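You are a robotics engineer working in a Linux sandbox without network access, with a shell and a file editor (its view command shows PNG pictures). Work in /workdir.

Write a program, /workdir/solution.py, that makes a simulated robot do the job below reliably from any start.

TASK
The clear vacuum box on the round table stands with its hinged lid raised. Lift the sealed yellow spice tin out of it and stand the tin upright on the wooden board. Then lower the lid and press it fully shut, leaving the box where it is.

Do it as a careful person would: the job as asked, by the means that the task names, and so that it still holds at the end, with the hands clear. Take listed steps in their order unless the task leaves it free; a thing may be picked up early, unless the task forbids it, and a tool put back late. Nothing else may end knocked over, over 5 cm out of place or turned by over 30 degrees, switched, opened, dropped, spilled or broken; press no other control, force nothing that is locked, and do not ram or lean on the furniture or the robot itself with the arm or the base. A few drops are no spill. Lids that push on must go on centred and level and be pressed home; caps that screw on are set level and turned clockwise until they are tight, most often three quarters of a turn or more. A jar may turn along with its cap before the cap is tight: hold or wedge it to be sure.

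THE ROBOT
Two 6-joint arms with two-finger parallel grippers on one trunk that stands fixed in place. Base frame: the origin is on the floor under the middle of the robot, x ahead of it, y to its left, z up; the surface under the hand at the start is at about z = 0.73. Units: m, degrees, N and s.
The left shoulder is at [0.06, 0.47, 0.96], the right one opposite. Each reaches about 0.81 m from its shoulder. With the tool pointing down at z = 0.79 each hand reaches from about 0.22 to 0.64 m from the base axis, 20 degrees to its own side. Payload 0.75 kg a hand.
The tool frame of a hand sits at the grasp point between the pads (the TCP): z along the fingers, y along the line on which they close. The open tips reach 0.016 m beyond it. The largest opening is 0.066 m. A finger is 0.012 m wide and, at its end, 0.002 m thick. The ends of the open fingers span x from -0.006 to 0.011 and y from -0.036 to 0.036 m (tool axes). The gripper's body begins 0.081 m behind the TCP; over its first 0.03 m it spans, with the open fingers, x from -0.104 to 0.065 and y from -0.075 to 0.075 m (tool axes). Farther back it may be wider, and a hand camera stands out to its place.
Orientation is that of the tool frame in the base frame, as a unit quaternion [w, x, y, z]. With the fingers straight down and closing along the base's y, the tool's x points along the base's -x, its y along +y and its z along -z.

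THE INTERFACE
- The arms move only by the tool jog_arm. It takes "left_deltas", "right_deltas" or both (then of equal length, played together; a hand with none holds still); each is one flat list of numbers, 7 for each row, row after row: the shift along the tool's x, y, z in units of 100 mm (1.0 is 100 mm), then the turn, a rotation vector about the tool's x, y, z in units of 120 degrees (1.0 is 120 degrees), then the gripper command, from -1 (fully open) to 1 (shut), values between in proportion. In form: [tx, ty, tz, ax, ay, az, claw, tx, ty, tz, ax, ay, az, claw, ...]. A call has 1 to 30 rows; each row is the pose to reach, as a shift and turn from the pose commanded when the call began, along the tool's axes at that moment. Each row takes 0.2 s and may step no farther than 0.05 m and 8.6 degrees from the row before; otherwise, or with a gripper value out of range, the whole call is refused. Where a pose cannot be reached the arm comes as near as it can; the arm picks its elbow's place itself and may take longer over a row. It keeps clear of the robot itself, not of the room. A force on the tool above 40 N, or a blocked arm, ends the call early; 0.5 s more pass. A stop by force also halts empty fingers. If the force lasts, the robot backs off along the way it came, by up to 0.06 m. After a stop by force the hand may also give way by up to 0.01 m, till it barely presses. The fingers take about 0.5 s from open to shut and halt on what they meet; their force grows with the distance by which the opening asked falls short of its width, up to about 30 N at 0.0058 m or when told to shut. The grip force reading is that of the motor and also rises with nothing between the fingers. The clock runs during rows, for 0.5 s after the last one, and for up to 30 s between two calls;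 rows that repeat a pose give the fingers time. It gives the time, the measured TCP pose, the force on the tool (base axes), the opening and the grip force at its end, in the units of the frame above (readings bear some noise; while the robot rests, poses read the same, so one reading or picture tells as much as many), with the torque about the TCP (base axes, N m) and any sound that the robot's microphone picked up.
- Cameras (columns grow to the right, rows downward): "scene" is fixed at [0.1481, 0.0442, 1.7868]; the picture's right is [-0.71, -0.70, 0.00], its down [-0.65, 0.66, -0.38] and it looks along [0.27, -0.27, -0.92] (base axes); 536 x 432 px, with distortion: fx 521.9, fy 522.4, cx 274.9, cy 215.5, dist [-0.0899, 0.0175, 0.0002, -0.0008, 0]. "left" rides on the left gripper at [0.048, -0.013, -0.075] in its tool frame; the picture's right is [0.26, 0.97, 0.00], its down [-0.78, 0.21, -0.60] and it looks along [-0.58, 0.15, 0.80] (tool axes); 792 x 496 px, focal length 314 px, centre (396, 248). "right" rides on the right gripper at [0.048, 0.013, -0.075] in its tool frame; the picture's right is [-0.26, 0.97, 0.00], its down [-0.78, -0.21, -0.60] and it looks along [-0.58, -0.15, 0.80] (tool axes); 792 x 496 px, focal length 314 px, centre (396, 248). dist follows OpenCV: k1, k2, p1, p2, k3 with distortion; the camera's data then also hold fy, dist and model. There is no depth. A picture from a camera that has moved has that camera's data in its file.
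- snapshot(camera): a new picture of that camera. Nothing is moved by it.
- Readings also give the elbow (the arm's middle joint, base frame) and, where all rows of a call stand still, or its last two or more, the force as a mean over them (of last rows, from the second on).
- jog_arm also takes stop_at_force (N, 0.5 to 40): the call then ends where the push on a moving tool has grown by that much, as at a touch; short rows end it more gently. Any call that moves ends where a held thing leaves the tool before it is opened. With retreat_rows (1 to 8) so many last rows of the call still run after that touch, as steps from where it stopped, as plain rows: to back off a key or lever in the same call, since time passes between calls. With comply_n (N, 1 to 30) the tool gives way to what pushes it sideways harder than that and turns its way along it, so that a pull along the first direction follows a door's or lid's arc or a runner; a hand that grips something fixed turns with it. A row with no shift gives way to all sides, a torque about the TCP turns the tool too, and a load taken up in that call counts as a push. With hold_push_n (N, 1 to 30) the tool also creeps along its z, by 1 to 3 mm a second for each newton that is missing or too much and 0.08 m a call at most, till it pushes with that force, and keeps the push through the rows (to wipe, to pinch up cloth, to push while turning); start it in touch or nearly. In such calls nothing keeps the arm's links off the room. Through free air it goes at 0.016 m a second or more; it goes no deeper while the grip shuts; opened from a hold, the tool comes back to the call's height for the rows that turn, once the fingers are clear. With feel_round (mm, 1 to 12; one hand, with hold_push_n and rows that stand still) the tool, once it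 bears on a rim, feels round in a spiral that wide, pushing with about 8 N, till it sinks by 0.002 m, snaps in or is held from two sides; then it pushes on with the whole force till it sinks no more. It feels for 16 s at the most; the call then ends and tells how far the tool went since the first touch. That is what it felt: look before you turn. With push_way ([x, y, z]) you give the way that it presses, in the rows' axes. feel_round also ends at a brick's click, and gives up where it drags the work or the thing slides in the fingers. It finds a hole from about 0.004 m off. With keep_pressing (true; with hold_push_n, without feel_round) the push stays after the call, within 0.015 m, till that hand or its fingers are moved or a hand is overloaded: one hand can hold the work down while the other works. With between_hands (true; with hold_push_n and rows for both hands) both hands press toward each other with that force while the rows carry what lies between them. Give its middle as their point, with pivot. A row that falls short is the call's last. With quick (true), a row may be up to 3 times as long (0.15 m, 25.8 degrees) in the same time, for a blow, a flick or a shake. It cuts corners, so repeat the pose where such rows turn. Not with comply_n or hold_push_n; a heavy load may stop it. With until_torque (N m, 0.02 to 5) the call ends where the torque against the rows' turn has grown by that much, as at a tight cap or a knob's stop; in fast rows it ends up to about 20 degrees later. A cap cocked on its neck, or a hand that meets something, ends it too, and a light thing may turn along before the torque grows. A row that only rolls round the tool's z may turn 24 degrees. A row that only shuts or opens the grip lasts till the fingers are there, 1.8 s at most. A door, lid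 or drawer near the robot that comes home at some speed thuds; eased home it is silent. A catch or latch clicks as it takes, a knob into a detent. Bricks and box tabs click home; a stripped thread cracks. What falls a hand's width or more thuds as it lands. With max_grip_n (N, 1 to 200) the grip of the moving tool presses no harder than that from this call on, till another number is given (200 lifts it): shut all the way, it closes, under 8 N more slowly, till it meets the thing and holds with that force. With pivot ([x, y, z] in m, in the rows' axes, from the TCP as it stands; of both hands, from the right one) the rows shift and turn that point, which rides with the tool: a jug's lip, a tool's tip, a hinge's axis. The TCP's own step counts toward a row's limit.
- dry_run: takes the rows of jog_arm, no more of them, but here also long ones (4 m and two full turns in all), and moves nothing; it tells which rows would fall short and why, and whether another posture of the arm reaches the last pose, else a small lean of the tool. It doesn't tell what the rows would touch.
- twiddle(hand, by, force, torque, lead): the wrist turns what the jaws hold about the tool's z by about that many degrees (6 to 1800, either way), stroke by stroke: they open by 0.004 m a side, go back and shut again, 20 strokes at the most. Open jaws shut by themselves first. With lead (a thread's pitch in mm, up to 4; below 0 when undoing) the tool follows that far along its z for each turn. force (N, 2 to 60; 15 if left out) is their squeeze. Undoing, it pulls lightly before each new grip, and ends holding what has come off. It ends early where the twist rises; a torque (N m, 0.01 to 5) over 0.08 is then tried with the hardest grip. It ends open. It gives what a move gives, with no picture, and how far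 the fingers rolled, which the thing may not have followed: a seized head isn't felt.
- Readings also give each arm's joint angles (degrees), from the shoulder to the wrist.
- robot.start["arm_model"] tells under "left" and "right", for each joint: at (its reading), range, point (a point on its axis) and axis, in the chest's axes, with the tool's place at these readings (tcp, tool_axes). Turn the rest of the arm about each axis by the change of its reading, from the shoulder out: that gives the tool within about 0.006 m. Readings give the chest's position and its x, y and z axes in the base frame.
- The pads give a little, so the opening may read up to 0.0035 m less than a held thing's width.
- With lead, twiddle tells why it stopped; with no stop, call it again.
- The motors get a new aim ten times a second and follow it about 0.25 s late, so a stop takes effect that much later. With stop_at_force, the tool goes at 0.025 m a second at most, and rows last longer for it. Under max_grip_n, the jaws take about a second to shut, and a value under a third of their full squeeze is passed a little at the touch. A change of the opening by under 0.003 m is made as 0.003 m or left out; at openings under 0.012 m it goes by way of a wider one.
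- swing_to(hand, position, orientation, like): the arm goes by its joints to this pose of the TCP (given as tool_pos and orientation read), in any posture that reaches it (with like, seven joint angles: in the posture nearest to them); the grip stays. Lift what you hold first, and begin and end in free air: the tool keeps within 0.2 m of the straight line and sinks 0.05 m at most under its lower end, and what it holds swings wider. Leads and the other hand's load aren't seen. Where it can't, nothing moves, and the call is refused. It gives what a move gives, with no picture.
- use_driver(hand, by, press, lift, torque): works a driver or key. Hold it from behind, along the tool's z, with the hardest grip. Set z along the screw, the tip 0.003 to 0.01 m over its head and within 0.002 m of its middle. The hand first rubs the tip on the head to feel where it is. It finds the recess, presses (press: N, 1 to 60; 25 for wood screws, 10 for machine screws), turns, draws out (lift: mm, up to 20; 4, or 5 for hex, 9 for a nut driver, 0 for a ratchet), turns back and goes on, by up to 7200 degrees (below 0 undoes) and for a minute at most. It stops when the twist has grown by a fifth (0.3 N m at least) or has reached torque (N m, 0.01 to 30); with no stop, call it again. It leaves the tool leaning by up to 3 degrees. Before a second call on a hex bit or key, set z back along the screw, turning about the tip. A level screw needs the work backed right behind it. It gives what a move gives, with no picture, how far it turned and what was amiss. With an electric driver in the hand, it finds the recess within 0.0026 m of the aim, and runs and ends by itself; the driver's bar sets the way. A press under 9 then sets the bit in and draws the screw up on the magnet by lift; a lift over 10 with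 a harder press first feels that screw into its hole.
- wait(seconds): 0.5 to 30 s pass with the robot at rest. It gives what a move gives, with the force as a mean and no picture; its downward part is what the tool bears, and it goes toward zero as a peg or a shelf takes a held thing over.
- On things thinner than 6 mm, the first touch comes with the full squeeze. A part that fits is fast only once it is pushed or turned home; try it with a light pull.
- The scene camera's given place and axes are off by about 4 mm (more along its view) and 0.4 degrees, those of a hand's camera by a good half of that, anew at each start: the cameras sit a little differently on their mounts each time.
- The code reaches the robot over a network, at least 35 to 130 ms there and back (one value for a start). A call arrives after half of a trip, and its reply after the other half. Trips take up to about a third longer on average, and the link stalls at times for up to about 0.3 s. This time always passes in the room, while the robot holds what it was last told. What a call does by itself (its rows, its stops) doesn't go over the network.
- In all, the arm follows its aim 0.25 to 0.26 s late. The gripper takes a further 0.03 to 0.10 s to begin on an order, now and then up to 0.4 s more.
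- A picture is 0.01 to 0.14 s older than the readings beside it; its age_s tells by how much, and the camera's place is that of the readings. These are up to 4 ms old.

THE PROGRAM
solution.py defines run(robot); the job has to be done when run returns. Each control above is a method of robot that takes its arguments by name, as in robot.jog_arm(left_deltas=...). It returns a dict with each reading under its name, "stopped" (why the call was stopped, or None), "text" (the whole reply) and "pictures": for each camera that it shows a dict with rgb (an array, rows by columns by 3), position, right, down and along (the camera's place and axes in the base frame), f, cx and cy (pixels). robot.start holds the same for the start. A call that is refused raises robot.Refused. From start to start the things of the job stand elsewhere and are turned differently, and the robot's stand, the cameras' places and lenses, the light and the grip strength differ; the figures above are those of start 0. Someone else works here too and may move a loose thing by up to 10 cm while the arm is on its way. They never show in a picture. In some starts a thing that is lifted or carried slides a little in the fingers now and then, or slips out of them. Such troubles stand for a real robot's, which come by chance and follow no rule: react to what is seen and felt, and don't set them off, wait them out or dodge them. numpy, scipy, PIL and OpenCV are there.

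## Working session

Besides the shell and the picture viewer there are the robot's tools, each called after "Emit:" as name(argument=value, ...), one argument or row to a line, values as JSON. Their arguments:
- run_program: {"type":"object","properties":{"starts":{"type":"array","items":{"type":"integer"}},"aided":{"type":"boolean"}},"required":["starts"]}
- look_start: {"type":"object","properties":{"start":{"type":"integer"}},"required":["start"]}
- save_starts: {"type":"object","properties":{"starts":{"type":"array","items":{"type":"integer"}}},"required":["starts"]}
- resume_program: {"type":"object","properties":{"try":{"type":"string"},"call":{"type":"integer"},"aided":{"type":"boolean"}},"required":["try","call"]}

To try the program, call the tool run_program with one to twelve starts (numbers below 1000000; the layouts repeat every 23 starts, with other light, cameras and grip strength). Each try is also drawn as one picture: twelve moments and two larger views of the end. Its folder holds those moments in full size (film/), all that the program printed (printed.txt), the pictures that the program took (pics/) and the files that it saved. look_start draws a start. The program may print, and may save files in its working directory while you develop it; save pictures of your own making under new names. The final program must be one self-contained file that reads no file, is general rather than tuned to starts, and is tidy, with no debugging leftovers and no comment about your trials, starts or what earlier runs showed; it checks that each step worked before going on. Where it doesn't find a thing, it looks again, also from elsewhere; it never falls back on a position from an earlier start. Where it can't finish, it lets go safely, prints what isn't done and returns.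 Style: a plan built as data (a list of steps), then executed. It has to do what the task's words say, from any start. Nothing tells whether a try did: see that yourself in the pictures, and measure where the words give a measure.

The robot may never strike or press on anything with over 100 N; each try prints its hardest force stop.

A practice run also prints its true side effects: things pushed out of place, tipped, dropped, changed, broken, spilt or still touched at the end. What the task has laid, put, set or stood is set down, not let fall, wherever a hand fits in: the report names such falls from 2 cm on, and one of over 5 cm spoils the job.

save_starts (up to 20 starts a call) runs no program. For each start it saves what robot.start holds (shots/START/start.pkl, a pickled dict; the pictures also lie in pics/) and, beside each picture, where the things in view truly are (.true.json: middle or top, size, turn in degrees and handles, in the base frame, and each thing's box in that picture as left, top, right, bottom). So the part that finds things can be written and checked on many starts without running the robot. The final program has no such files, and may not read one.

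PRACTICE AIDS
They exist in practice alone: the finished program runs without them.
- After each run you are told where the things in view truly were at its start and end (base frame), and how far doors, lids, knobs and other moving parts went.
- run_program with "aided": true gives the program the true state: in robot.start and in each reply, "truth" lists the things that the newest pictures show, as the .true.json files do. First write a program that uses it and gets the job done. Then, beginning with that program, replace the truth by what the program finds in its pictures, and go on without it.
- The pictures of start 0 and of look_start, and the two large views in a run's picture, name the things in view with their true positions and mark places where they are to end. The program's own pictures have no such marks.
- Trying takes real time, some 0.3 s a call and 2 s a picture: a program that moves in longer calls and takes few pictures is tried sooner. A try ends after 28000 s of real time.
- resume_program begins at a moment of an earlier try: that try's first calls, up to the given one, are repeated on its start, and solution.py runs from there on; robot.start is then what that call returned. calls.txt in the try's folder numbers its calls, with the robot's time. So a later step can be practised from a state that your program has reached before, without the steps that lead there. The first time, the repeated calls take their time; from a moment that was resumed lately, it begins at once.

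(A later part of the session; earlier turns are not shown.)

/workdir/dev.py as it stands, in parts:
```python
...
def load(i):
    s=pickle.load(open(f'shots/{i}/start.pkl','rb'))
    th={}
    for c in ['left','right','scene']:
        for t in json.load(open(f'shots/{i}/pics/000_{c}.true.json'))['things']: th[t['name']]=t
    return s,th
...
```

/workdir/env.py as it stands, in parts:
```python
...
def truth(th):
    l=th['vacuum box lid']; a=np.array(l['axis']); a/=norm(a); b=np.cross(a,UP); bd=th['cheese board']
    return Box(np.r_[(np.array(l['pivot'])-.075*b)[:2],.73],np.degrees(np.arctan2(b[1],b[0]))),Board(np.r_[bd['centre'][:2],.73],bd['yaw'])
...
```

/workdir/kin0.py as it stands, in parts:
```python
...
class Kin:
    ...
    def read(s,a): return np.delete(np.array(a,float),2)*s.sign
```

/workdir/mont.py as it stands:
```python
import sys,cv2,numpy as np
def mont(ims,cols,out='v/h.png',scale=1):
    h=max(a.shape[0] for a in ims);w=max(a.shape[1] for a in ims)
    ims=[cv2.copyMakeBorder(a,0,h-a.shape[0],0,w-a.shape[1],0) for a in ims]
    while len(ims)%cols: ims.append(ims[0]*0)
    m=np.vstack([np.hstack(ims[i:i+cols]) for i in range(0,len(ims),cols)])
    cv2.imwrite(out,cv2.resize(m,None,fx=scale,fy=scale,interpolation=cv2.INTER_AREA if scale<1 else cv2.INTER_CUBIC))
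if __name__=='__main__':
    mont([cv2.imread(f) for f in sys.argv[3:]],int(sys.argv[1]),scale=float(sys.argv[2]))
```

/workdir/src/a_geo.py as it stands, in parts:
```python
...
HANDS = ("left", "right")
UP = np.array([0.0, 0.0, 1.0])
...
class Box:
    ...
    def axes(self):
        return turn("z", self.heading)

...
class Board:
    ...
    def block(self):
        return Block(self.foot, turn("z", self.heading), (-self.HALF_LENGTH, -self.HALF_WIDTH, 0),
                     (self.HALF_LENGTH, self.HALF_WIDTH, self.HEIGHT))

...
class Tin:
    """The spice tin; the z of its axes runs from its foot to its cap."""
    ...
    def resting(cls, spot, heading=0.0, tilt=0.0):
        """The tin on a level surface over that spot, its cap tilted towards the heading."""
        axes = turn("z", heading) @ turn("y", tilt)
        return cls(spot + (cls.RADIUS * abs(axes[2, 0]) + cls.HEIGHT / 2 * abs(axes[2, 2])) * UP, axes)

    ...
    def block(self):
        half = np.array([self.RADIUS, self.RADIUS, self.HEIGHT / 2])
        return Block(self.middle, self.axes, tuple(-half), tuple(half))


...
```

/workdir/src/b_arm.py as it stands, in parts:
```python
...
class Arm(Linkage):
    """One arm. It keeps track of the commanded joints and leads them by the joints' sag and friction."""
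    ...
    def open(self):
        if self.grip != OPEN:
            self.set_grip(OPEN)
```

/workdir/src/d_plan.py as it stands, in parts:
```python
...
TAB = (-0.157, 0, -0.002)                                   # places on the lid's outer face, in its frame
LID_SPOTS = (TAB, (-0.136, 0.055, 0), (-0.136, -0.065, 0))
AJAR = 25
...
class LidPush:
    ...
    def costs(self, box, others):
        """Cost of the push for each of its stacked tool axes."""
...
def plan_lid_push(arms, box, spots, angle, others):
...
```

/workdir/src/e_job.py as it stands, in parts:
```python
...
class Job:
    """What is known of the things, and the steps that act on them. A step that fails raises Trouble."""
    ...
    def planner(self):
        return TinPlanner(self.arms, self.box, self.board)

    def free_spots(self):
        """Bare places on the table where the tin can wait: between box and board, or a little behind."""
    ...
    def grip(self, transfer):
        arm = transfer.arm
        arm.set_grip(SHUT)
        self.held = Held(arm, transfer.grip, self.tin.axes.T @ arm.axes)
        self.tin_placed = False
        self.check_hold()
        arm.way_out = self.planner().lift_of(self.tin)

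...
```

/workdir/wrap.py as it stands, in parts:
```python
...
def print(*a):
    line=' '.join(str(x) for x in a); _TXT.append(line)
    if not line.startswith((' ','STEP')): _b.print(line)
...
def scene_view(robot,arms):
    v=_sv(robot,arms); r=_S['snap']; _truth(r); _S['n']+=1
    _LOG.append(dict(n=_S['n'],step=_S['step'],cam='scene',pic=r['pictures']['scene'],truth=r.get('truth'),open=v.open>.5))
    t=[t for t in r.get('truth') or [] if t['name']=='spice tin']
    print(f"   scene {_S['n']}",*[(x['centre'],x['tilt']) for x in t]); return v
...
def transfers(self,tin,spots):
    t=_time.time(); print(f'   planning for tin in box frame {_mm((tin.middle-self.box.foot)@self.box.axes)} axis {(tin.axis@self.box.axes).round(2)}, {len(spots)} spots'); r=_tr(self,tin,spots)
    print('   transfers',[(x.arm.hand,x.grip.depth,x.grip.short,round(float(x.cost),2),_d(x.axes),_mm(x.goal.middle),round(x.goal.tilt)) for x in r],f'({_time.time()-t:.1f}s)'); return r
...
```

```bash
cd /workdir && cat src/d_plan.py
```

```text
# ---------------------------------------------------------------- planning

PAD = np.array([0.003, 0, 0.004])   # the point between the pads that goes on the tin's axis
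TIP = np.array([0.004, 0, 0.016])   # the end of the shut fingers
LOOK, HOVER, LIFT = 0.15, 0.065, 0.095
RELAY_COST, COST_LIMIT = 0.25, 2.5


def posture_costs(arm, postures, clearance_of):
    """Cost of each run of postures (stations first): close shaves, strained joints, and earlier mishaps."""
    slack = arm.slack(postures).min(0)
    usable = (slack > 0) & (np.abs(np.diff(postures, axis=0)).max((0, -1)) < 50)
    postures = postures[:, usable]
    stretch = np.exp((arm.LOW[2] - postures[..., 2].min(0)) / 10)
    mishaps = sum(np.exp(-(norm(postures - posture).min(0) / 20) ** 2) for posture in arm.shunned)
    costs = np.full(slack.shape, np.inf)
    costs[usable] = np.exp(-np.maximum(clearance_of(postures), -0.05) / 0.005) \
        + 0.25 * np.exp(-slack[usable] / 4) + 0.3 * stretch + 0.3 * mishaps
    return costs


@dataclass(frozen=True)
class Grip:
    """Where the pads go on the tin, and what that costs in safety."""
    depth: float    # below the cap
    short: float    # short of the tin's axis, along the fingers
    lean: float     # sideways, against the tin's axis
    cost: float

    def point(self, tin, axes):
        """Where the TCP is when a hand with these axes has the tin in this grip."""
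        return tin.middle + (tin.HEIGHT / 2 - self.depth) * tin.axis - axes @ (PAD + [0, 0, self.short])


def grips_for(tin):
    """The grips that suit the tin as it rests, the safest first."""
    if tin.tilt < 30:
        grips = [Grip(depth, 0, lean, cost + 0.012 * abs(lean)) for lean in (0, 8, -8, 16, -16)
                 for depth, cost in ((0.03, 0), (0.022, 0.03), (0.012, 0.14), (0.003, 0.35))]
    else:
        grips = [Grip(depth, short, 0, cost + extra) for short, extra in ((0.002, 0), (0.009, 0.12), (0.015, 0.4))
                 for depth, cost in ((0.03, 0), (0.04, 0.03), (0.02, 0.05), (0.05, 0.1), (0.012, 0.2), (0.058, 0.25))]
    return sorted(grips, key=lambda grip: grip.cost)


@dataclass
class Transfer:
    """One arm takes the tin from `start`, with that grip and those tool axes, and leaves it as `goal`."""
    arm: Arm
    grip: Grip
    axes: np.ndarray
    start: Tin
    goal: Tin
    cost: float


class TinPlanner:
    """Finds ways to take and leave the tin. A hold is the tool's axes in the tin's frame."""
    TILT, ROLL, SPIN = np.meshgrid(np.arange(0, 181, 4), [0, 180], np.arange(0, 360, 5), indexing="ij")

    def __init__(self, arms, box, board):
        self.arms, self.box, self.board = arms, box, board
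        self.blocks = [TABLE, PLATFORM, board.block(), *box.solids().values()]
        self.tables = {}

    def lift_of(self, tin):
        """The shift that lifts the tin clear of the tub's rim, and away from the lid."""
        if not self.box.holds(tin.middle):
            return 0.08 * UP
        along, across, _ = (tin.middle - self.box.foot) @ self.box.axes
        return self.box.axes @ [min(-0.012 - along, 0), -0.15 * across, LIFT]

    def hold_costs(self, arm, grip, tin, holds):
        """Cost of taking or leaving the tin with each of the holds."""
        axes = tin.axes @ holds
        from_above = axes[..., 2, 2] < -0.3
        axes = axes[from_above]
        point, back = grip.point(tin, axes), -axes[..., 2]
        stations = (point + LOOK * back, point + HOVER * back, point, point + self.lift_of(tin))
        postures = np.array([arm.joints(station, axes) for station in stations])
        margins = np.array([[0.012], [0.003], [0], [0.003]])
        near = [block for block in self.blocks if block.distance(tin.middle) < 0.35]
        costs = np.full(from_above.shape, np.inf)
        costs[from_above] = 0.0001 * np.abs(postures[2, :, 3:]).sum(-1) + 0.12 * (1 - back[:, 2]) + posture_costs(
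            arm, postures, lambda usable: (arm.clearance(usable, hand_spheres(FULL_OPENING), near) - margins).min(0))
        return costs

    def table(self, arm, grip, tin):
        """The costs of all holds, by tilt, roll and spin."""
        if (arm, grip, tin) not in self.tables:
            holds = tool_axes(self.SPIN, self.TILT, self.ROLL, grip.lean)
            self.tables[arm, grip, tin] = self.hold_costs(arm, grip, tin, holds)
        return self.tables[arm, grip, tin]

    def transfer(self, tin, grips, goals, limit):
        """The cheapest transfer of the tin to one of the (goal, extra cost) pairs, or None."""
        cheapest = None
        for grip, arm, (goal, extra) in product(grips, self.arms, goals):
            if grip.cost + extra >= limit or norm(goal.middle - arm.shoulder) > 0.81:
                continue
            costs = self.table(arm, grip, tin) + grip.cost + extra
            if costs.min() < limit:
                costs = costs + self.table(arm, grip, goal).min(-1, keepdims=True)
            if costs.min() < limit:
                limit, index = costs.min(), costs.argmin()
                hold = tool_axes(self.SPIN.flat[index], self.TILT.flat[index], self.ROLL.flat[index], grip.lean)
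                cheapest = Transfer(arm, grip, tin.axes @ hold, tin, goal, limit)
        return cheapest

    def board_goals(self):
        """Places for the tin on the board, with extra costs; the middle is best."""
        along = turn("z", self.board.heading)[:, 0]
        return [(Tin.resting(self.board.foot + Board.HEIGHT * UP + offset * along), 3 * abs(offset))
                for offset in (0, 0.035, -0.035)]

    def transfers(self, tin, spots):
        """Stand the tin on the board: in one go or, if that is safer, by way of one of these free spots."""
        goals = self.board_goals()
        direct = self.transfer(tin, grips_for(tin), goals, COST_LIMIT)
        chosen, limit = ([direct], direct.cost) if direct else (None, COST_LIMIT)
        attitudes = [(0, 0)] + [(heading, 90) for heading in range(0, 360, 45) if tin.tilt > 30]
        for spot, attitude in product(spots, attitudes):
            if limit < RELAY_COST + 0.1:
                break
            stopover = Tin.resting(spot, *attitude)
            second = self.transfer(stopover, grips_for(stopover)[:1], goals, min(limit - RELAY_COST, 0.6))
            first = second and self.transfer(tin, grips_for(tin), [(stopover, 0)], limit - RELAY_COST - second.cost)
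            if first:
                chosen, limit = [first, second], first.cost + second.cost + RELAY_COST - 0.05
        if chosen is None:
            raise Trouble("no arm can get a safe grip on the tin")
        return chosen

    def put(self, arm, grip, hold, goal):
        """Cost and tool axes of the best way to leave the held tin as the goal."""
        holds = turn("z", np.arange(0, 360, 3)) @ hold
        travel = norm(rotation_vector(goal.axes @ holds @ arm.axes.T))
        costs = self.hold_costs(arm, grip, goal, holds) + 0.0005 * travel
        return costs.min(), goal.axes @ holds[costs.argmin()]


TAB = (-0.157, 0, -0.002)                                   # places on the lid's outer face, in its frame
LID_SPOTS = (TAB, (-0.136, 0.055, 0), (-0.136, -0.065, 0))
AJAR = 25


@dataclass
class LidPush:
    """One arm's way to turn the lid down to an angle, with its shut fingertips on a spot of it."""
    arm: Arm
    axes: np.ndarray
    spot: tuple
    angle: float

    def touching(self, box, angle):
        """Where the TCP is when the fingertips touch the spot, with the lid at that angle."""
        hinge, lid_axes = replace(box, lid_angle=angle).lid_frame()
        return hinge + lid_axes @ self.spot - self.axes @ TIP

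    def lookout(self, box):
        """Where the TCP is when the hand's camera has the box in full view."""
        return box.foot + box.axes @ [0.01, 0, 0.09] - self.axes @ [-0.04, 0, 0.21]

    def way_in(self, box):
        """Over the lid's edge, and down behind it."""
        behind = self.touching(box, box.lid_angle) + 0.035 * box.lid_frame()[1][:, 2]
        return [behind + 0.055 * np.sin(np.radians(box.lid_angle)) * UP, behind]

    def costs(self, box, others):
        """Cost of the push for each of its stacked tool axes."""
        arm, spheres = self.arm, hand_spheres(0)
        angles = np.linspace(box.lid_angle, self.angle, 4)
        stations = [self.lookout(box), *self.way_in(box), *(self.touching(box, angle) for angle in angles)]
        postures = np.array([arm.joints(station, self.axes) for station in [*stations, stations[-1] - 0.015 * UP]])

        def clearance_of(usable):
            gaps = [arm.clearance(usable[0], hand_spheres(FULL_OPENING), box.parts().values()) - 0.015,
                    arm.clearance(usable[1:3], spheres, box.parts().values()).min(0),
                    arm.clearance(usable, spheres, [PLATFORM, *others]).min(0) - 0.01]
            for angle, posture in zip(angles, usable[3:]):
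                parts = replace(box, lid_angle=angle).parts()
                gaps.append(arm.clearance(posture, spheres, [parts["pump"], parts["key"], parts["gauge"]]))
                gaps.append(arm.clearance(posture, spheres[spheres[:, 2] < -0.03], [parts["lid"], parts["tab"]]) + 0.005)
            return np.min(gaps, 0)

        hooking = np.maximum(self.axes[..., 2] @ box.lid_frame()[1][:, 2], 0)
        return posture_costs(arm, postures, clearance_of) + 0.6 * (1 + self.axes[..., 2, 2]) + 0.3 * hooking ** 2 \
            + 0.0001 * np.abs(postures[3, ..., 3:]).sum(-1) + 0.2 * abs(self.spot[1])


def plan_lid_push(arms, box, spots, angle, others):
    heading, tilt, roll = np.meshgrid(np.arange(0, 360, 10), np.arange(0, 61, 5), np.arange(0, 360, 30))
    axes = tool_axes(heading.ravel(), tilt.ravel(), roll.ravel())
    options = []
    for arm, spot in product(arms, spots):
        costs = LidPush(arm, axes, spot, angle).costs(box, others)
        options.append((costs.min(), LidPush(arm, axes[costs.argmin()], spot, angle)))
    cost, push = min(options, key=lambda option: option[0])
    if cost > COST_LIMIT:
        raise Trouble("no arm can get at the lid")
    return push


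def plan_route(arm, target, spheres, blocks):
    """Postures from here to the target posture that keep clear, directly or by one detour."""
    def legs(via):
        share = np.linspace(0, 1, 16)[1:, None]
        via = via[..., None, :]
        return np.concatenate([arm.now + share * (via - arm.now), via + share * (target - via)], -2)

    wanted = min(0.03, arm.clearance(np.array([arm.now, target]), spheres, blocks).min() - 0.003)
    middle = (arm.now + target) / 2
    if arm.clearance(legs(middle), spheres, blocks).min() >= wanted:
        return legs(middle)
    random = np.random.default_rng(0)
    share, reach = random.uniform(0, 1, (2, 500, 1))
    vias = arm.now + share * (target - arm.now) + reach * random.normal(0, [14, 20, 20, 10, 15, 10], (500, 6))
    routes = legs(vias[arm.slack(vias) > 0])
    shortfall = np.maximum(wanted - arm.clearance(routes, spheres, blocks).min(-1), 0)
    length = norm(np.diff(arm.pose(routes)[0], axis=1)).sum(-1) + 0.001 * norm(np.diff(routes, axis=1)).sum(-1)
    best = np.argmin(length + 100 * shortfall)
    if shortfall[best] > 0.012:
        raise Trouble(f"no clear way for the {arm.hand} arm")
    return routes[best]
```

```bash
cd /workdir && cat src/e_job.py
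```

```text
# ---------------------------------------------------------------- the steps

@dataclass
class Held:
    """The tin in a hand."""
    arm: Arm
    grip: Grip
    hold: np.ndarray

    def tin(self):
        tin = Tin(np.zeros(3), self.arm.axes @ self.hold.T)
        return replace(tin, middle=self.arm.position - self.grip.point(tin, self.arm.axes))


class Job:
    """What is known of the things, and the steps that act on them. A step that fails raises Trouble."""

    def __init__(self, robot):
        self.robot = robot
        self.arms = [Arm(robot, hand) for hand in HANDS]
        self.box = self.board = self.tin = self.held = self.table_view = None
        self.surveyed = self.tin_placed = self.lid_latched = False

    def planner(self):
        return TinPlanner(self.arms, self.box, self.board)

    def free_spots(self):
        """Bare places on the table where the tin can wait: between box and board, or a little behind."""
        between = self.board.foot - self.box.foot
        behind = np.cross(between, UP) / norm(between)
        behind *= np.sign(behind @ self.box.foot)
        spots = [self.box.foot + share * between + depth * behind
                 for share in np.arange(0.3, 1, 0.05) for depth in np.arange(0, 0.15, 0.02)]
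        view, chosen = self.table_view, []
        bare = np.float32(norm(np.moveaxis(view.tints[:2], 0, -1)) < 0.2)
        for spot in sorted(spots, key=lambda spot: norm(spot[:2] - [0.33, 0])):
            if (min(block.distance(spot + 0.03 * UP) for block in self.box.parts().values()) > 0.09
                    and self.board.inset(spot) < -0.05 and all(norm(spot - other) > 0.06 for other in chosen)
                    and view.sample(bare, view.project(spot + shifts(0.035, 0.005))).mean() > 0.95):
                chosen.append(spot)
        return chosen[:3]

    # Moving about

    def travel(self, arm, posture):
        arm.withdraw()
        spheres, blocks = hand_spheres(arm.opening), [UNSEEN, PLATFORM]
        if self.box:
            blocks = [replace(TABLE, origin=0.02 * UP), PLATFORM, *self.box.solids().values()]
        if self.held and self.held.arm is arm:
            load = (self.held.tin().rims(0.008) - arm.position) @ arm.axes
            spheres = np.r_[spheres, np.c_[load, np.full(len(load), 0.01)]]
        elif self.tin:
            blocks.append(self.tin.block())
        arm.follow(plan_route(arm, posture, spheres, blocks))

    def park(self, arm):
        if np.abs(arm.now - arm.parked).max() > 5:
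            self.travel(arm, arm.parked)

    # Looking

    def views(self):
        """Views of the table: the scene camera's, then those of each hand from near and from farther out."""
        yield self.table_view
        yield scene_view(self.robot, self.arms)
        for arm, other in (self.arms, self.arms[::-1]):
            self.park(other)
            arm.open()
            for x, tilt in ((0.27, -10), (0.42, 15)):
                self.travel(arm, arm.joints(np.array([x, -0.12 * arm.side, 1.07]), tool_axes(0, tilt)))
                yield hand_view(arm)

    def search(self, name, finder, least):
        for view in self.views():
            rating, thing = finder(view)
            if rating > least:
                return thing
        raise Trouble(f"the {name} is not to be seen")

    def survey(self):
        """Find the box, the board and the tin."""
        self.table_view = scene_view(self.robot, self.arms)
        first = self.tin is None
        lid_angles = {90} if first else {0, AJAR, 90, self.box.lid_angle}
        self.box = self.search("box", lambda view: find_box(view, lid_angles), 0.45)
        self.board = self.search("board", find_board, 0.45)
        if first:
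            self.tin = Tin.resting(self.box.foot + Box.FLOOR * UP)      # as the task says; a hand looks next
        else:
            self.tin = self.search("tin", lambda view: search_tin(view, self.box, self.tin.middle), 0.6)
        self.tin_placed = self.tin.tilt < 10 and self.board.inset(self.tin.middle) > Tin.RADIUS - 0.008
        self.lid_latched &= self.box.lid_angle < AJAR
        self.surveyed = True

    def register(self, arm, view):
        """Correct the view and the arm's readings by how the box appears."""
        rating, motion = register(view, self.box, arm.position, POSE_DOUBT)
        if rating < 0.42:
            self.surveyed = False
            arm.shunned.append(arm.now)
            raise Trouble("the box is not seen where it was")
        view.move(motion)
        arm.correct(motion)

    def sight_tin(self, view, wide):
        """Bring the tin's place up to date; a wide look also finds it moved or fallen."""
        rating, tin = follow_tin(view, self.tin, 0.012)
        if wide:
            spot = self.box.foot if self.box.holds(self.tin.middle) else self.tin.middle
            rating, tin = best([(rating + 0.02, tin), find_tin(view, spot, 0.06)])
        if rating < 0.55:
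            self.surveyed &= not wide
            raise Trouble("the tin is not seen where it was")
        self.tin = tin

    def sight_board(self, view, tin, expected):
        view.cover(tin.rims(), int(view.pixels(tin.middle, 0.004)))
        return find_board(view, expected)[1]

    # The tin

    def approach(self, transfer):
        """Go in along the fingers, looking at the tin at every stop, till it is between them."""
        arm, grip = transfer.arm, transfer.grip

        def station(distance):
            axes = swing(transfer.start.axis, self.tin.axis) @ transfer.axes
            return grip.point(self.tin, axes) - distance * axes[:, 2], axes

        def look(distance):
            view = hand_view(arm)
            if distance == LOOK and self.box.holds(self.tin.middle):
                self.register(arm, view)
            self.sight_tin(view, distance >= HOVER)
            hold = self.tin.axes.T @ station(0)[1]
            cost = self.planner().hold_costs(arm, grip, self.tin, hold[None])[0]
            if self.tin.axis @ transfer.start.axis < 0.9 or distance >= HOVER and cost > 1.3 * transfer.cost + 0.3:
                raise Trouble("the tin is not as it was planned for")

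        self.travel(arm, arm.joints(*station(LOOK)))
        arm.open()
        look(LOOK)
        for distance in (HOVER, 0.035, 0):
            arm.way_out = (distance - HOVER - 0.015) * transfer.axes[:, 2]
            for _ in range(4):
                arm.glide(*station(distance), 0.002)
                look(distance)
                miss = (station(distance)[0] - arm.position) @ arm.axes
                if abs(miss[1]) < 0.003 and norm(miss) < 0.006:
                    break
            else:
                arm.shunned.append(arm.now)
                raise Trouble("the fingers do not get round the tin")

    def grip(self, transfer):
        arm = transfer.arm
        arm.set_grip(SHUT)
        self.held = Held(arm, transfer.grip, self.tin.axes.T @ arm.axes)
        self.tin_placed = False
        self.check_hold()
        arm.way_out = self.planner().lift_of(self.tin)

    def holding(self):
        """Whether the fingers are as far apart as the tin is wide."""
        return self.held and abs(self.held.arm.opening - 2 * Tin.RADIUS + 0.002) < 0.006

    def check_hold(self):
        if not self.holding():
            raise Trouble("the tin is not in the fingers")

    def lift(self, arm):
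        arm.withdraw()
        self.check_hold()

    def carry(self, goal):
        """Bring the tin to just over its goal; on the board, to where the hand's camera sees that."""
        arm, grip, hold = self.held.arm, self.held.grip, self.held.hold
        cost, axes = self.planner().put(arm, grip, hold, goal)
        if cost > COST_LIMIT:
            raise Trouble("the tin's place is out of reach")
        point = grip.point(goal, axes)
        self.travel(arm, arm.joints(point + 0.08 * UP, axes))
        self.check_hold()
        on_board, board = self.board.inset(goal.middle) > 0, self.board
        if on_board:
            self.watch_board(self.sight_board(scene_view(self.robot, self.arms), self.held.tin(), board), 0.025)
        for height in (0.05, 0.024):
            if on_board:
                board = self.sight_board(hand_view(arm), self.held.tin(), board)
                self.watch_board(board, 0.05)
            arm.glide(point + board.foot - self.board.foot + height * UP, axes, 0.003)
            arm.way_out = 0.05 * UP
            self.check_hold()

    def watch_board(self, board, tolerance):
        if norm(board.foot - self.board.foot) > tolerance:
            self.board = board
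            raise Trouble("the board has moved")

    def lower(self, arm):
        """Go down in small steps till the tin bears the arm."""
        position, axes = arm.position, arm.axes
        way = self.held.tin().rims()[:, 2].min() - TABLE_Z + 0.025
        for depth in np.arange(0.004, way, 0.004):
            if arm.press(position - depth * UP, axes) > 0.005:
                break
        else:
            raise Trouble("the tin meets nothing to stand on")
        arm.relax()
        self.check_hold()

    def release(self, arm, goal):
        self.tin = replace(goal, middle=self.held.tin().middle)
        self.held = None
        arm.open()
        arm.way_out = -HOVER * arm.axes[:, 2]
        arm.withdraw()

    def check_tin(self, arm, goal):
        """See whether the tin rests as it should, and whether that is on the board."""
        arm.glide(arm.position - (LOOK - HOVER) * arm.axes[:, 2], arm.axes)
        view = hand_view(arm)
        self.sight_tin(view, True)
        if self.tin.axis @ goal.axis < 0.9:
            raise Trouble("the tin does not rest as it was put")
        if self.board.inset(goal.middle) > 0:
            inset = self.sight_board(view, self.tin, self.board).inset(self.tin.middle)
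            self.tin_placed = self.tin.tilt < 10 and inset > Tin.RADIUS - 0.003
            if not self.tin_placed:
                raise Trouble("the tin does not stand fully on the board")

    def recover(self):
        """After trouble: if the tin has left the fingers, open them and have it looked for."""
        if self.held and not self.holding():
            arm, self.tin = self.held.arm, self.held.tin()
            self.held, self.surveyed = None, False
            arm.way_out = max(TABLE_Z + 0.16 - arm.position[2], 0.01) * UP
            arm.open()

    # The lid

    def sight_lid(self, push):
        arm, expected = push.arm, self.box.lid_angle
        self.travel(arm, arm.joints(push.lookout(self.box), push.axes))
        arm.open()
        view = hand_view(arm)
        box = self.box
        self.box = replace(box, lid_angle=read_lid(view, box, arm.position))
        self.register(arm, view)
        if abs(self.box.lid_angle - expected) > 12:
            raise Trouble("the lid is not as it was planned for")

    def push_lid(self, push):
        """Get the shut fingertips behind the lid and lead it down along its arc, but not yet onto its catch."""
        arm, axes = push.arm, push.axes
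        arm.set_grip(SHUT)
        over, behind = push.way_in(self.box)
        self.travel(arm, arm.joints(over, axes))
        arm.way_out, arm.heard_click = 0.05 * UP, False
        arm.glide(behind, axes, 0.003)
        last = max(push.angle, 6)
        arc = [push.touching(self.box, angle) for angle in np.linspace(max(self.box.lid_angle, last), last, 16)]
        self.box = replace(self.box, lid_angle=last)
        arm.follow(arm.joints(np.array(arc), axes), 0.01, free=False)

    def press_lid(self, push):
        """Press ever harder till the catch clicks."""
        arm, home = push.arm, push.touching(self.box, 0)
        for depth in np.arange(-0.008, 0.04, 0.004):
            try:
                arm.press(home - depth * UP, push.axes)
            except Stopped:
                break
            if arm.heard_click:
                break
        self.box = replace(self.box, lid_angle=0)
        self.lid_latched, self.surveyed = arm.heard_click, False
        if not self.lid_latched:
            arm.shunned.append(arm.now)
            raise Trouble("the lid's catch has not clicked")


# ---------------------------------------------------------------- the plan

MOST_PLANS = 24


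def parking(job, but=None):
    return [(f"park the {arm.hand} arm", job.park, arm) for arm in job.arms if arm is not but]


def putting(job, arm, goal):
    return [("lift the tin", job.lift, arm),
            ("carry the tin", job.carry, goal),
            ("set the tin down", job.lower, arm),
            ("let go of the tin", job.release, arm, goal),
            ("check the tin", job.check_tin, arm, goal)]


def tin_plan(job):
    plan = []
    for transfer in job.planner().transfers(job.tin, job.free_spots()):
        plan += parking(job, but=transfer.arm)
        plan += [("reach for the tin", job.approach, transfer), ("grip the tin", job.grip, transfer)]
        plan += putting(job, transfer.arm, transfer.goal)
    return plan


def held_plan(job):
    """Put the held tin on the board or, if that is out of reach, on a free spot."""
    planner, held = job.planner(), job.held
    attitudes = [(0, 0)] + [(heading, 90) for heading in range(0, 360, 45)]
    goals = planner.board_goals() + [(Tin.resting(spot, *attitude), 0.6 + attitude[1] / 300)
                                     for spot in job.free_spots() for attitude in attitudes]
    _, goal = best((-planner.put(held.arm, held.grip, held.hold, goal)[0] - extra, goal) for goal, extra in goals)
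    return putting(job, held.arm, goal)


def lid_plan(job):
    plan, box, others = [], job.box, [job.tin.block()]
    if box.lid_angle > AJAR + 15:
        push = plan_lid_push(job.arms, box, LID_SPOTS, AJAR, others)
        plan += parking(job, but=push.arm)
        plan += [("look at the lid", job.sight_lid, push), ("swing the lid down", job.push_lid, push)]
        box = replace(box, lid_angle=AJAR)
    push = plan_lid_push(job.arms, box, [TAB], 0, others)
    plan += parking(job, but=push.arm)
    return plan + [("look at the lid", job.sight_lid, push),
                   ("lower the lid", job.push_lid, push),
                   ("press the lid home", job.press_lid, push)]


def build_plan(job):
    """The next steps, as far as they can be planned from what is known: (name, action, arguments...)."""
    if job.held:
        return held_plan(job)
    if not job.surveyed:
        return parking(job) + [("survey the table", job.survey)]
    if not job.tin_placed:
        return tin_plan(job)
    if not job.lid_latched:
        return lid_plan(job)
    return []


def wind_up_plan(job):
    """Leave things safe when the job cannot be finished."""
    plan = []
    if job.held:
        plan += [("set the tin down", job.lower, job.held.arm),
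                 ("let go of the tin", job.release, job.held.arm, job.held.tin())]
    return plan + parking(job)


def execute(plan):
    for name, action, *arguments in plan:
        try:
            action(*arguments)
        except Trouble as trouble:
            raise Trouble(f"{name}: {trouble}") from trouble


def run(robot):
    job = Job(robot)
    for arm in job.arms:
        arm.anchor()
    for _ in range(MOST_PLANS):
        try:
            job.recover()
            plan = build_plan(job)
            if not plan:
                print("The tin stands on the board and the lid is shut.")
                return
            execute(plan)
        except (Trouble, robot.Refused) as trouble:
            print(f"Planning anew after: {trouble}")
    for step in wind_up_plan(job):
        try:
            execute([step])
        except (Trouble, robot.Refused) as trouble:
            print(f"Could not {trouble}")
    for done, what in ((job.tin_placed, "the tin does not stand on the board"), (job.lid_latched, "the lid is not shut")):
        if not done:
            print(f"Not done: {what}.")
```

```bash
cd /workdir && cat wrap.py mk.sh env.py dev.py show.py t18.py
```

```text
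# ======== development wrapper
import pickle, time as _time, traceback
np.set_printoptions(precision=4,suppress=True,linewidth=200)
import builtins as _b
_TXT=[]
def print(*a):
    line=' '.join(str(x) for x in a); _TXT.append(line)
    if not line.startswith((' ','STEP')): _b.print(line)
_LOG=[]; _S={'step':'start','truth':{},'n':0}
def _mm(x): return np.round(np.asarray(x)*1000,1).tolist()
def _truth(r):
    if r.get('truth'):
        for t in r['truth']: _S['truth'][t['name']]=t
_send=Arm.send
def send(self,aims):
    try: _send(self,aims)
    except Stopped as e:
        print('   STOPPED',e); raise
    finally:
        r=self.reply; h=[l for l in r['text'].split('\n') if l.startswith('heard')]
        print(f"    t={r['clock']:.1f} {self.hand} at {_mm(self.position)} F {self.force.round().tolist()} o {self.opening*1000:.1f} g {r[self.hand+'_gripper_force']} slack {self.slack(self.now):.0f}",*h)
Arm.send=send
_press=Arm.press
def press(self,p,a):
    lag=_press(self,p,a); print(f'      lag {_mm(self.position-p)}'); return lag
Arm.press=press
_hv=hand_view
def hand_view(arm):
    v=_hv(arm); r=_S['snap']; _truth(r); _S['n']+=1; job=_S['job']
    _LOG.append(dict(n=_S['n'],step=_S['step'],cam=arm.hand,pic=r['pictures'][arm.hand],truth=r.get('truth'),pose=(arm.position-arm.shift,arm.twist.T@arm.axes),opening=arm.opening,shift=arm.shift,twist=arm.twist,mount=arm.mount_error,
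        box=job.box and dict(job.box.__dict__),board=job.board and dict(job.board.__dict__),tin=(job.held.tin() if job.held else job.tin) and dict((job.held.tin() if job.held else job.tin).__dict__),held=bool(job.held)))
    t=[t for t in r.get('truth') or [] if t['name']=='spice tin']
    print(f"   view {_S['n']} mount {arm.mount_rating:.2f} {_mm(arm.mount_error)}",*[(x['centre'],x['tilt']) for x in t]); return v
_sv=scene_view
def scene_view(robot,arms):
    v=_sv(robot,arms); r=_S['snap']; _truth(r); _S['n']+=1
    _LOG.append(dict(n=_S['n'],step=_S['step'],cam='scene',pic=r['pictures']['scene'],truth=r.get('truth'),open=v.open>.5))
    t=[t for t in r.get('truth') or [] if t['name']=='spice tin']
    print(f"   scene {_S['n']}",*[(x['centre'],x['tilt']) for x in t]); return v
def _wrap(name,fmt):
    f=globals()[name]
    def g(*a,**k):
        t=_time.time(); r=f(*a,**k); print(f'   {name}:',fmt(r,*a),f'({_time.time()-t:.1f}s)'); return r
    globals()[name]=g
def _thing(r,*a):
    x=r[1]
    if x is None: return 'none'
    if isinstance(x,Tin): return f'{r[0]:.2f} {_mm(x.middle)} {x.axes[:,2].round(2).tolist()}'
    return f'{r[0]:.2f} {_mm(x.foot[:2])} {x.heading:.1f}'
for _n in ('find_box','find_board','search_tin'):
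    if _n in globals(): _wrap(_n,_thing)
_wrap('register',lambda r,v,b,p,d:f'{b.lid_angle} {r[0]:.2f} shift {_mm(r[1].point(p)-p)} turn {rotation_vector(r[1].axes).round(1).tolist()}')
_wrap('read_lid',lambda r,*a:f"{r} true {_S['truth'].get('vacuum box lid',{}).get('now')}")
def _d(A):
    z=A[:,2]; return f"hd {(np.degrees(np.arctan2(z[1],z[0]))-_S['job'].box.heading+180)%360-180:.0f} tilt {np.degrees(np.arccos(-z[2])):.0f} lean {np.degrees(np.arcsin(A[2,1])):.0f} xz {A[2,0]:.2f}"
_tr=TinPlanner.transfers
def transfers(self,tin,spots):
    t=_time.time(); print(f'   planning for tin in box frame {_mm((tin.middle-self.box.foot)@self.box.axes)} axis {(tin.axis@self.box.axes).round(2)}, {len(spots)} spots'); r=_tr(self,tin,spots)
    print('   transfers',[(x.arm.hand,x.grip.depth,x.grip.short,round(float(x.cost),2),_d(x.axes),_mm(x.goal.middle),round(x.goal.tilt)) for x in r],f'({_time.time()-t:.1f}s)'); return r
TinPlanner.transfers=transfers
_bs=best
_st=Job.sight_tin
def sight_tin(self,view,wide):
    global best
    top=[]
    def spy(r,c=None):
        x=_bs(r,c); top.append(x); return x
    best=spy
    try: _st(self,view,wide)
    finally:
        best=_bs; print('   tin',_thing((top[-1][0] if wide else follow_tin(view,self.tin,0.002)[0],top[-1][1] if wide else self.tin)))
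Job.sight_tin=sight_tin
_wrap('plan_lid_push',lambda r,*a:f'{r.arm.hand} {r.spot} {_d(r.axes)}')
_wrap('plan_route',lambda r,arm,*a:f'{norm(np.diff(arm.pose(r)[0],axis=0)).sum():.2f} m, joints {np.abs(np.diff(r,axis=0)).sum(0).round()}, z {arm.pose(r)[0][:,2].min():.3f}..{arm.pose(r)[0][:,2].max():.3f}')
_execute=execute
def execute(plan):
    for s in plan:
        _S['step']=s[0]; print('STEP',s[0]); _execute([s])
_init=Job.__init__
def init(self,robot): _init(self,robot); _S['job']=self
Job.__init__=init
_run=run
def run(robot):
    class P:
        def __getattr__(s,k): return getattr(robot,k)
        def snapshot(s,camera): _S['snap']=robot.snapshot(camera=camera); return _S['snap']
    try: _run(P())
    except Exception: print(traceback.format_exc())
    open('log.txt','w').write('\n'.join(_TXT)+'\n')
    pickle.dump(_LOG,open('data.pkl','wb'))
#!/bin/bash
cd /workdir; if [ "$1" = final ]; then cat src/*.py > solution.py; else cat src/*.py wrap.py $2 > solution.py; fi; python3 -c "import solution"
import os
for f in ('a_geo','b_arm','c_see','d_plan','e_job'): exec(open(f'/workdir/src/{f}.py').read())
import pickle,json,time,glob,sys
from mont import mont
from dev import load
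np.set_printoptions(precision=4,suppress=True,linewidth=170)
class FakeRobot:
    def __init__(s,start): s.start=start
def truth(th):
    l=th['vacuum box lid']; a=np.array(l['axis']); a/=norm(a); b=np.cross(a,UP); bd=th['cheese board']
    return Box(np.r_[(np.array(l['pivot'])-.075*b)[:2],.73],np.degrees(np.arctan2(b[1],b[0]))),Board(np.r_[bd['centre'][:2],.73],bd['yaw'])
def draw(pic,view,outs,sc=1,crop=None):
    im=(255*(pic['rgb'][...,::-1]/255.)**.7).astype('uint8'); im=cv2.resize(im,None,fx=sc,fy=sc,interpolation=cv2.INTER_CUBIC)
    m=cv2.resize(view.open,None,fx=sc,fy=sc)<.5; im[m]=im[m]*[1,.8,.8]+[30*0,0,0]
    for o,col in zip(outs,[(0,255,0),(0,0,255),(255,255,0),(255,0,255)]):
        px,n=view.trace(o)
        for p,d in zip(px,n):
            if np.abs(p).max()<3000:
                q=((p+.5)*sc-.5); cv2.line(im,tuple((q*16).astype(int)),tuple(((q-d*3)*16).astype(int)),col,1,cv2.LINE_AA,4)
    if crop is not None:
        c=view.project(crop[0])*sc; im=cv2.getRectSubPix(im,(crop[1],crop[1]),(float(c[0]),float(c[1])))
    return im
class FakeArm:
    def __init__(s,hand,pose,opening=.066): s.hand=hand; s.side=-1 if hand=='left' else 1; s.position,s.axes=pose; s.opening=opening
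def pic_of(path):
    p=json.load(open(path+'.json')); p['rgb']=cv2.imread(path+'.png')[...,::-1].copy(); return p
def arm_of(p,hand):
    sd=1 if hand=='right' else -1
    C=np.array([[-.26*sd,.97,0],[-.78,-.21*sd,-.6],[-.58,-.15*sd,.8]]).T
    u,_,vt=np.linalg.svd(np.array([p['right'],p['down'],p['along']]).T@C.T); R=u@vt
    return FakeArm(hand,(np.array(p['position'])-R@[.048,.013*sd,-.075],R))

class Replay(Arm):
    def __init__(s,hand):
        s.hand=hand; s.side=-1 if hand=='left' else 1; s.robot=s; s.shift=np.zeros(3); s.twist=np.eye(3); s.mount_error=np.zeros(3); s.mount_rating=.8
    def put(s,pic,pose,opening=.066):
        h=s.hand; s.heard_click=False; s.r={'text':'','pictures':{h:pic},h+'_joint angles':np.zeros(7),h+'_tool_pos':pose[0],h+'_orientation':np.roll(Rotation.from_matrix(pose[1]).as_quat(),1),h+'_ft_force':np.zeros(3),h+'_opening':opening}
    def snapshot(s,camera): return s.r
    def wait(s,seconds): return s.r
import json,pickle,numpy as np,cv2
from scipy.spatial.transform import Rotation as Rot
def load(i):
    s=pickle.load(open(f'shots/{i}/start.pkl','rb'))
    th={}
    for c in ['left','right','scene']:
        for t in json.load(open(f'shots/{i}/pics/000_{c}.true.json'))['things']: th[t['name']]=t
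    return s,th
def proj(p,X):
    R=np.array([p['right'],p['down'],p['along']]); c=(np.asarray(X)-p['position'])@R.T
    x=c[...,:2]/c[...,2:]
    if 'dist' in p:
        k1,k2,p1,p2,k3=p['dist']; r2=(x**2).sum(-1,keepdims=True)
        u,v=x[...,:1],x[...,1:]
        x=x*(1+k1*r2+k2*r2**2+k3*r2**3)+np.concatenate([2*p1*u*v+p2*(r2+2*u*u),p1*(r2+2*v*v)+2*p2*u*v],-1)
    return x*[p['f'],p.get('fy',p['f'])]+[p['cx'],p['cy']]
def boardpts(b):
    y=np.radians(b['yaw']);u=np.array([np.cos(y),np.sin(y),0]);v=np.array([-np.sin(y),np.cos(y),0])
    return np.array([b['centre']+s*.09*u+t*.05*v+[0,0,z] for s in(-1,1) for t in(-1,1) for z in(-.006,.006)])
exec(open('env.py').read())
def view_of(d):
    if d['cam']=='scene':
        v=View(d['pic']); v.open*=d.get('open',1); return v,None
    a=Replay(d['cam']); a.shift,a.twist,a.mount_error,a.mount_rating=d['shift'],d['twist'],d['mount'],2; a.put(d['pic'],d['pose'],d['opening'])
    return hand_view(a),a
def board_outline(b):
    c=b.block().corners()[[1,3,7,5]]; return np.concatenate([edge(p,q,.005) for p,q in zip(c,np.roll(c,-1,0))])
def runlog(r): return {d['n']:d for d in pickle.load(open(glob.glob(f'runs/{r}')[0]+'/data.pkl','rb'))}
if __name__=='__main__':
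    D=runlog(sys.argv[1]); ims=[]
    for n in map(int,sys.argv[2:]):
        d=D[n]; v,a=view_of(d); o=[]
        if d.get('box'): o=[box_outline(v,Box(**d['box']),.005),board_outline(Board(**d['board']))]
        if d.get('tin'): o.append(tin_outline(v,Tin(**d['tin']),.005))
        im=draw(d['pic'],v,o); cv2.putText(im,f"{n} {d['step']}",(5,20),0,.6,(255,255,255),2); ims.append(im)
    mont(ims,2 if len(ims)<5 else 3,scale=1 if len(ims)<5 else .7)
exec(open('env.py').read())
def desc(A,B): 
    z=A[:,2]; return f'hd {(np.degrees(np.arctan2(z[1],z[0]))-B.heading+180)%360-180:.0f} tilt {np.degrees(np.arccos(-z[2])):.0f} lean {np.degrees(np.arcsin(A[2,1])):.0f} xz {A[2,0]:.2f}'
def stop(B,D):
    S=[Tin.standing(np.array([x,y,.73])) for x in np.arange(.3,.47,.02) for y in np.arange(-.16,.17,.02)]
    S=[s for s in S if min(b.distance(s.middle) for b in B.solids().values())>.085 and D.block().distance(s.middle-.03*UP)>.045]
    S.sort(key=lambda s:norm(s.middle[:2]-[.33,0])); out=[]
    for s in S:
        if all(norm(s.middle-o.middle)>.07 for o in out): out.append(s)
    return out[:3]
if __name__=='__main__':
  for i in range(23):
    s,th=load(i); B,D=truth(th); arms=[Arm(FakeRobot(s),h) for h in HANDS]; t=time.time()
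    if i>=13:
        T=plan_transfers(arms,Tin.standing(B.foot+.006*UP),B,D,stop(B,D)); t1=time.time()
        print(i,B.foot[:2],[(x.arm.hand,x.depth,round(float(x.cost),2),desc(x.axes,B)) for x in T],f'{t1-t:.1f}s')
    o=[Tin.standing(D.foot+.012*UP).block()]; print(i,end=' ')
    for b,sp,an in ((B,LID_SPOTS,AJAR),(replace(B,lid_angle=AJAR),[TAB],0)):
        L=plan_lid_push(arms,b,sp,an,o)
        print('|',L.arm.hand,L.spot,f'{replace(L,axes=L.axes[None]).costs(b,o)[0]:.2f}',desc(L.axes,B),end=' ')
    print()
```

```bash
cd /workdir && cat > t30.py <<'EOF'
exec(open('env.py').read())
def desc(A,B): 
    z=A[:,2]; return f'hd {(np.degrees(np.arctan2(z[1],z[0]))-B.heading+180)%360-180:.0f} tilt {np.degrees(np.arccos(-z[2])):.0f} lean {np.degrees(np.arcsin(A[2,1])):.0f} xz {A[2,0]:.2f}'
class R(FakeRobot):
    def snapshot(s,camera): return s.start
def job_of(i):
    s,th=load(i); B,D=truth(th); j=Job(R(s))
    for a in j.arms: a.now=a.parked
    j.table_view=scene_view(j.robot,[Arm(j.robot,h) for h in HANDS]); j.box,j.board=B,D; j.tin=Tin.resting(B.foot+.006*UP)
    return j
if __name__=='__main__':
  for i in range(23):
    j=job_of(i); B,D,arms=j.box,j.board,j.arms; t=time.time()
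    sp=j.free_spots()
    T=j.planner().transfers(j.tin,sp); t1=time.time()
    print(i,B.foot[:2],len(sp),[(x.arm.hand,x.grip.depth,round(float(x.cost),2),desc(x.axes,B)) for x in T],f'{t1-t:.1f}s')
    o=[Tin.resting(D.foot+.012*UP).block()]; print('    ',end=' ')
    for b,sp,an in ((B,LID_SPOTS,AJAR),(replace(B,lid_angle=AJAR),[TAB],0)):
        L=plan_lid_push(arms,b,sp,an,o)
        print('|',L.arm.hand,L.spot,f'{replace(L,axes=L.axes[None]).costs(b,o)[0]:.2f}',desc(L.axes,B),end=' ')
    print(f'{time.time()-t1:.1f}s')
EOF
python3 t30.py
```

```text
0 [ 0.573 -0.078] 3 [('right', 0.012, 0.43, 'hd 55 tilt 28 lean 0 xz -0.47')] 5.6s
     | right (-0.136, -0.065, 0) 0.14 hd 85 tilt 30 lean 14 xz -0.43 | right (-0.157, 0, -0.002) 0.11 hd 85 tilt 30 lean 0 xz -0.50 0.7s
1 [0.443 0.052] 3 [('right', 0.012, 0.5, 'hd 66 tilt 37 lean 8 xz -0.58')] 12.0s
     | right (-0.136, -0.065, 0) 0.10 hd 85 tilt 25 lean 0 xz -0.42 | left (-0.157, 0, -0.002) 0.02 hd -5 tilt 10 lean 0 xz -0.17 1.2s
2 [0.439 0.056] 0 [('right', 0.012, 0.5, 'hd 66 tilt 37 lean 8 xz -0.58')] 11.5s
     | right (-0.136, -0.065, 0) 0.10 hd 85 tilt 25 lean 0 xz -0.42 | left (-0.157, 0, -0.002) 0.02 hd -5 tilt 10 lean 0 xz -0.17 1.2s
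3 [0.545 0.021] 0 [('left', 0.022, 0.18, 'hd 0 tilt 32 lean 0 xz -0.53')] 1.5s
     | right (-0.136, -0.065, 0) 0.17 hd 85 tilt 35 lean -17 xz -0.50 | left (-0.157, 0, -0.002) 0.08 hd 5 tilt 25 lean 0 xz -0.42 0.7s
4 [ 0.53  -0.035] 3 [('right', 0.012, 0.43, 'hd 55 tilt 28 lean 0 xz -0.47')] 5.7s
     | right (-0.136, -0.065, 0) 0.11 hd 85 tilt 25 lean 0 xz -0.42 | left (-0.157, 0, -0.002) 0.11 hd -5 tilt 30 lean 0 xz -0.50 0.9s
5 [0.511 0.054] 0 [('left', 0.012, 0.57, 'hd -18 tilt 45 lean -8 xz -0.69')] 7.9s
     | right (-0.136, -0.065, 0) 0.16 hd 95 tilt 35 lean 0 xz -0.57 | left (-0.157, 0, -0.002) 0.04 hd 5 tilt 15 lean 0 xz -0.26 0.8s
6 [0.457 0.038] 3 [('right', 0.012, 0.49, 'hd 66 tilt 37 lean 8 xz -0.58')] 11.5s
     | right (-0.136, -0.065, 0) 0.10 hd 85 tilt 25 lean 0 xz -0.42 | left (-0.157, 0, -0.002) 0.03 hd -5 tilt 10 lean 0 xz -0.17 1.2s
7 [ 0.45  -0.016] 3 [('right', 0.022, 0.3, 'hd 40 tilt 12 lean 0 xz 0.21')] 8.6s
     | right (-0.136, -0.065, 0) 0.07 hd 85 tilt 15 lean 0 xz -0.26 | left (-0.157, 0, -0.002) 0.04 hd -5 tilt 15 lean 0 xz -0.26 1.9s
8 [0.436 0.3  ] 3 [('left', 0.03, 0.1, 'hd 0 tilt 16 lean 0 xz 0.28')] 2.5s
     | left (-0.136, 0.055, 0) 0.05 hd -30 tilt 5 lean -2 xz -0.08 | left (-0.157, 0, -0.002) 0.01 hd -60 tilt 0 lean -0 xz -0.00 3.3s
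9 [0.467 0.098] 3 [('left', 0.022, 0.37, 'hd 0 tilt 32 lean 0 xz -0.53')] 10.4s
     | right (-0.136, -0.065, 0) 0.16 hd 95 tilt 35 lean 0 xz -0.57 | left (-0.157, 0, -0.002) 0.02 hd 5 tilt 10 lean 0 xz -0.17 1.1s
10 [ 0.569 -0.003] 0 [('left', 0.022, 0.31, 'hd 0 tilt 40 lean 0 xz -0.64')] 2.1s
     | right (-0.136, -0.065, 0) 0.18 hd 85 tilt 35 lean -17 xz -0.50 | left (-0.157, 0, -0.002) 0.11 hd 5 tilt 30 lean 0 xz -0.50 0.7s
11 [0.47  0.096] 0 [('left', 0.022, 0.26, 'hd 0 tilt 32 lean 0 xz -0.53')] 6.6s
     | right (-0.136, -0.065, 0) 0.16 hd 95 tilt 35 lean 0 xz -0.57 | left (-0.157, 0, -0.002) 0.02 hd 5 tilt 10 lean 0 xz -0.17 1.1s
12 [ 0.559 -0.064] 0 [('right', 0.012, 0.43, 'hd 55 tilt 28 lean 0 xz -0.47')] 5.3s
     | right (-0.136, -0.065, 0) 0.13 hd 85 tilt 30 lean 0 xz -0.50 | right (-0.157, 0, -0.002) 0.11 hd 85 tilt 30 lean 0 xz -0.50 1.0s
13 [0.506 0.131] 1 [('left', 0.03, 0.13, 'hd -15 tilt 12 lean 0 xz 0.21')] 2.3s
     | right (-0.136, -0.065, 0) 0.25 hd 85 tilt 45 lean 38 xz -0.35 | left (-0.157, 0, -0.002) 0.02 hd 5 tilt 10 lean 0 xz -0.17 0.9s
14 [ 0.53  -0.035] 0 [('right', 0.012, 0.43, 'hd 55 tilt 28 lean 0 xz -0.47')] 6.5s
     | right (-0.136, -0.065, 0) 0.11 hd 85 tilt 25 lean 0 xz -0.42 | left (-0.157, 0, -0.002) 0.11 hd -5 tilt 30 lean 0 xz -0.50 1.1s
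15 [0.554 0.012] 2 [('right', 0.012, 0.69, 'hd 66 tilt 37 lean 8 xz -0.58')] 9.0s
     | right (-0.136, -0.065, 0) 0.18 hd 85 tilt 35 lean -17 xz -0.50 | left (-0.157, 0, -0.002) 0.09 hd 5 tilt 25 lean 0 xz -0.42 0.7s
16 [0.42  0.146] 2 [('left', 0.022, 0.18, 'hd -15 tilt 16 lean 0 xz 0.28')] 4.6s
     | right (-0.136, -0.065, 0) 0.16 hd 95 tilt 35 lean 0 xz -0.57 | left (-0.157, 0, -0.002) 0.01 hd 5 tilt 5 lean 0 xz -0.09 1.6s
17 [0.556 0.01 ] 3 [('right', 0.012, 0.68, 'hd 66 tilt 37 lean 8 xz -0.58')] 8.4s
     | right (-0.136, -0.065, 0) 0.18 hd 85 tilt 35 lean -17 xz -0.50 | left (-0.157, 0, -0.002) 0.09 hd 5 tilt 25 lean 0 xz -0.42 0.7s
18 [0.422 0.073] 0 [('right', 0.012, 0.52, 'hd 66 tilt 37 lean 8 xz -0.58')] 12.6s
     | right (-0.136, -0.065, 0) 0.10 hd 85 tilt 25 lean 0 xz -0.42 | left (-0.157, 0, -0.002) 0.02 hd -5 tilt 10 lean 0 xz -0.17 1.4s
19 [0.523 0.043] 3 [('left', 0.022, 0.47, 'hd -0 tilt 36 lean 0 xz -0.59')] 8.1s
     | right (-0.136, -0.065, 0) 0.17 hd 95 tilt 35 lean 0 xz -0.57 | left (-0.157, 0, -0.002) 0.05 hd 5 tilt 15 lean 0 xz -0.26 0.8s
20 [0.406 0.3  ] 3 [('left', 0.03, 0.15, 'hd 0 tilt 20 lean 0 xz 0.34')] 4.0s
     | left (-0.136, 0.055, 0) 0.04 hd -70 tilt 5 lean -4 xz -0.04 | left (-0.157, 0, -0.002) 0.01 hd -30 tilt 0 lean 0 xz -0.00 4.0s
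21 [ 0.49  -0.066] 3 [('right', 0.022, 0.22, 'hd 30 tilt 12 lean 0 xz 0.21')] 3.4s
     | right (-0.136, -0.065, 0) 0.07 hd 75 tilt 15 lean 0 xz -0.26 | right (-0.157, 0, -0.002) 0.06 hd 95 tilt 20 lean 0 xz -0.34 1.4s
22 [ 0.574 -0.079] 2 [('right', 0.012, 0.42, 'hd 55 tilt 28 lean 0 xz -0.47')] 5.4s
     | right (-0.136, -0.065, 0) 0.14 hd 85 tilt 30 lean 14 xz -0.43 | right (-0.157, 0, -0.002) 0.11 hd 85 tilt 30 lean 0 xz -0.50 0.7s
```

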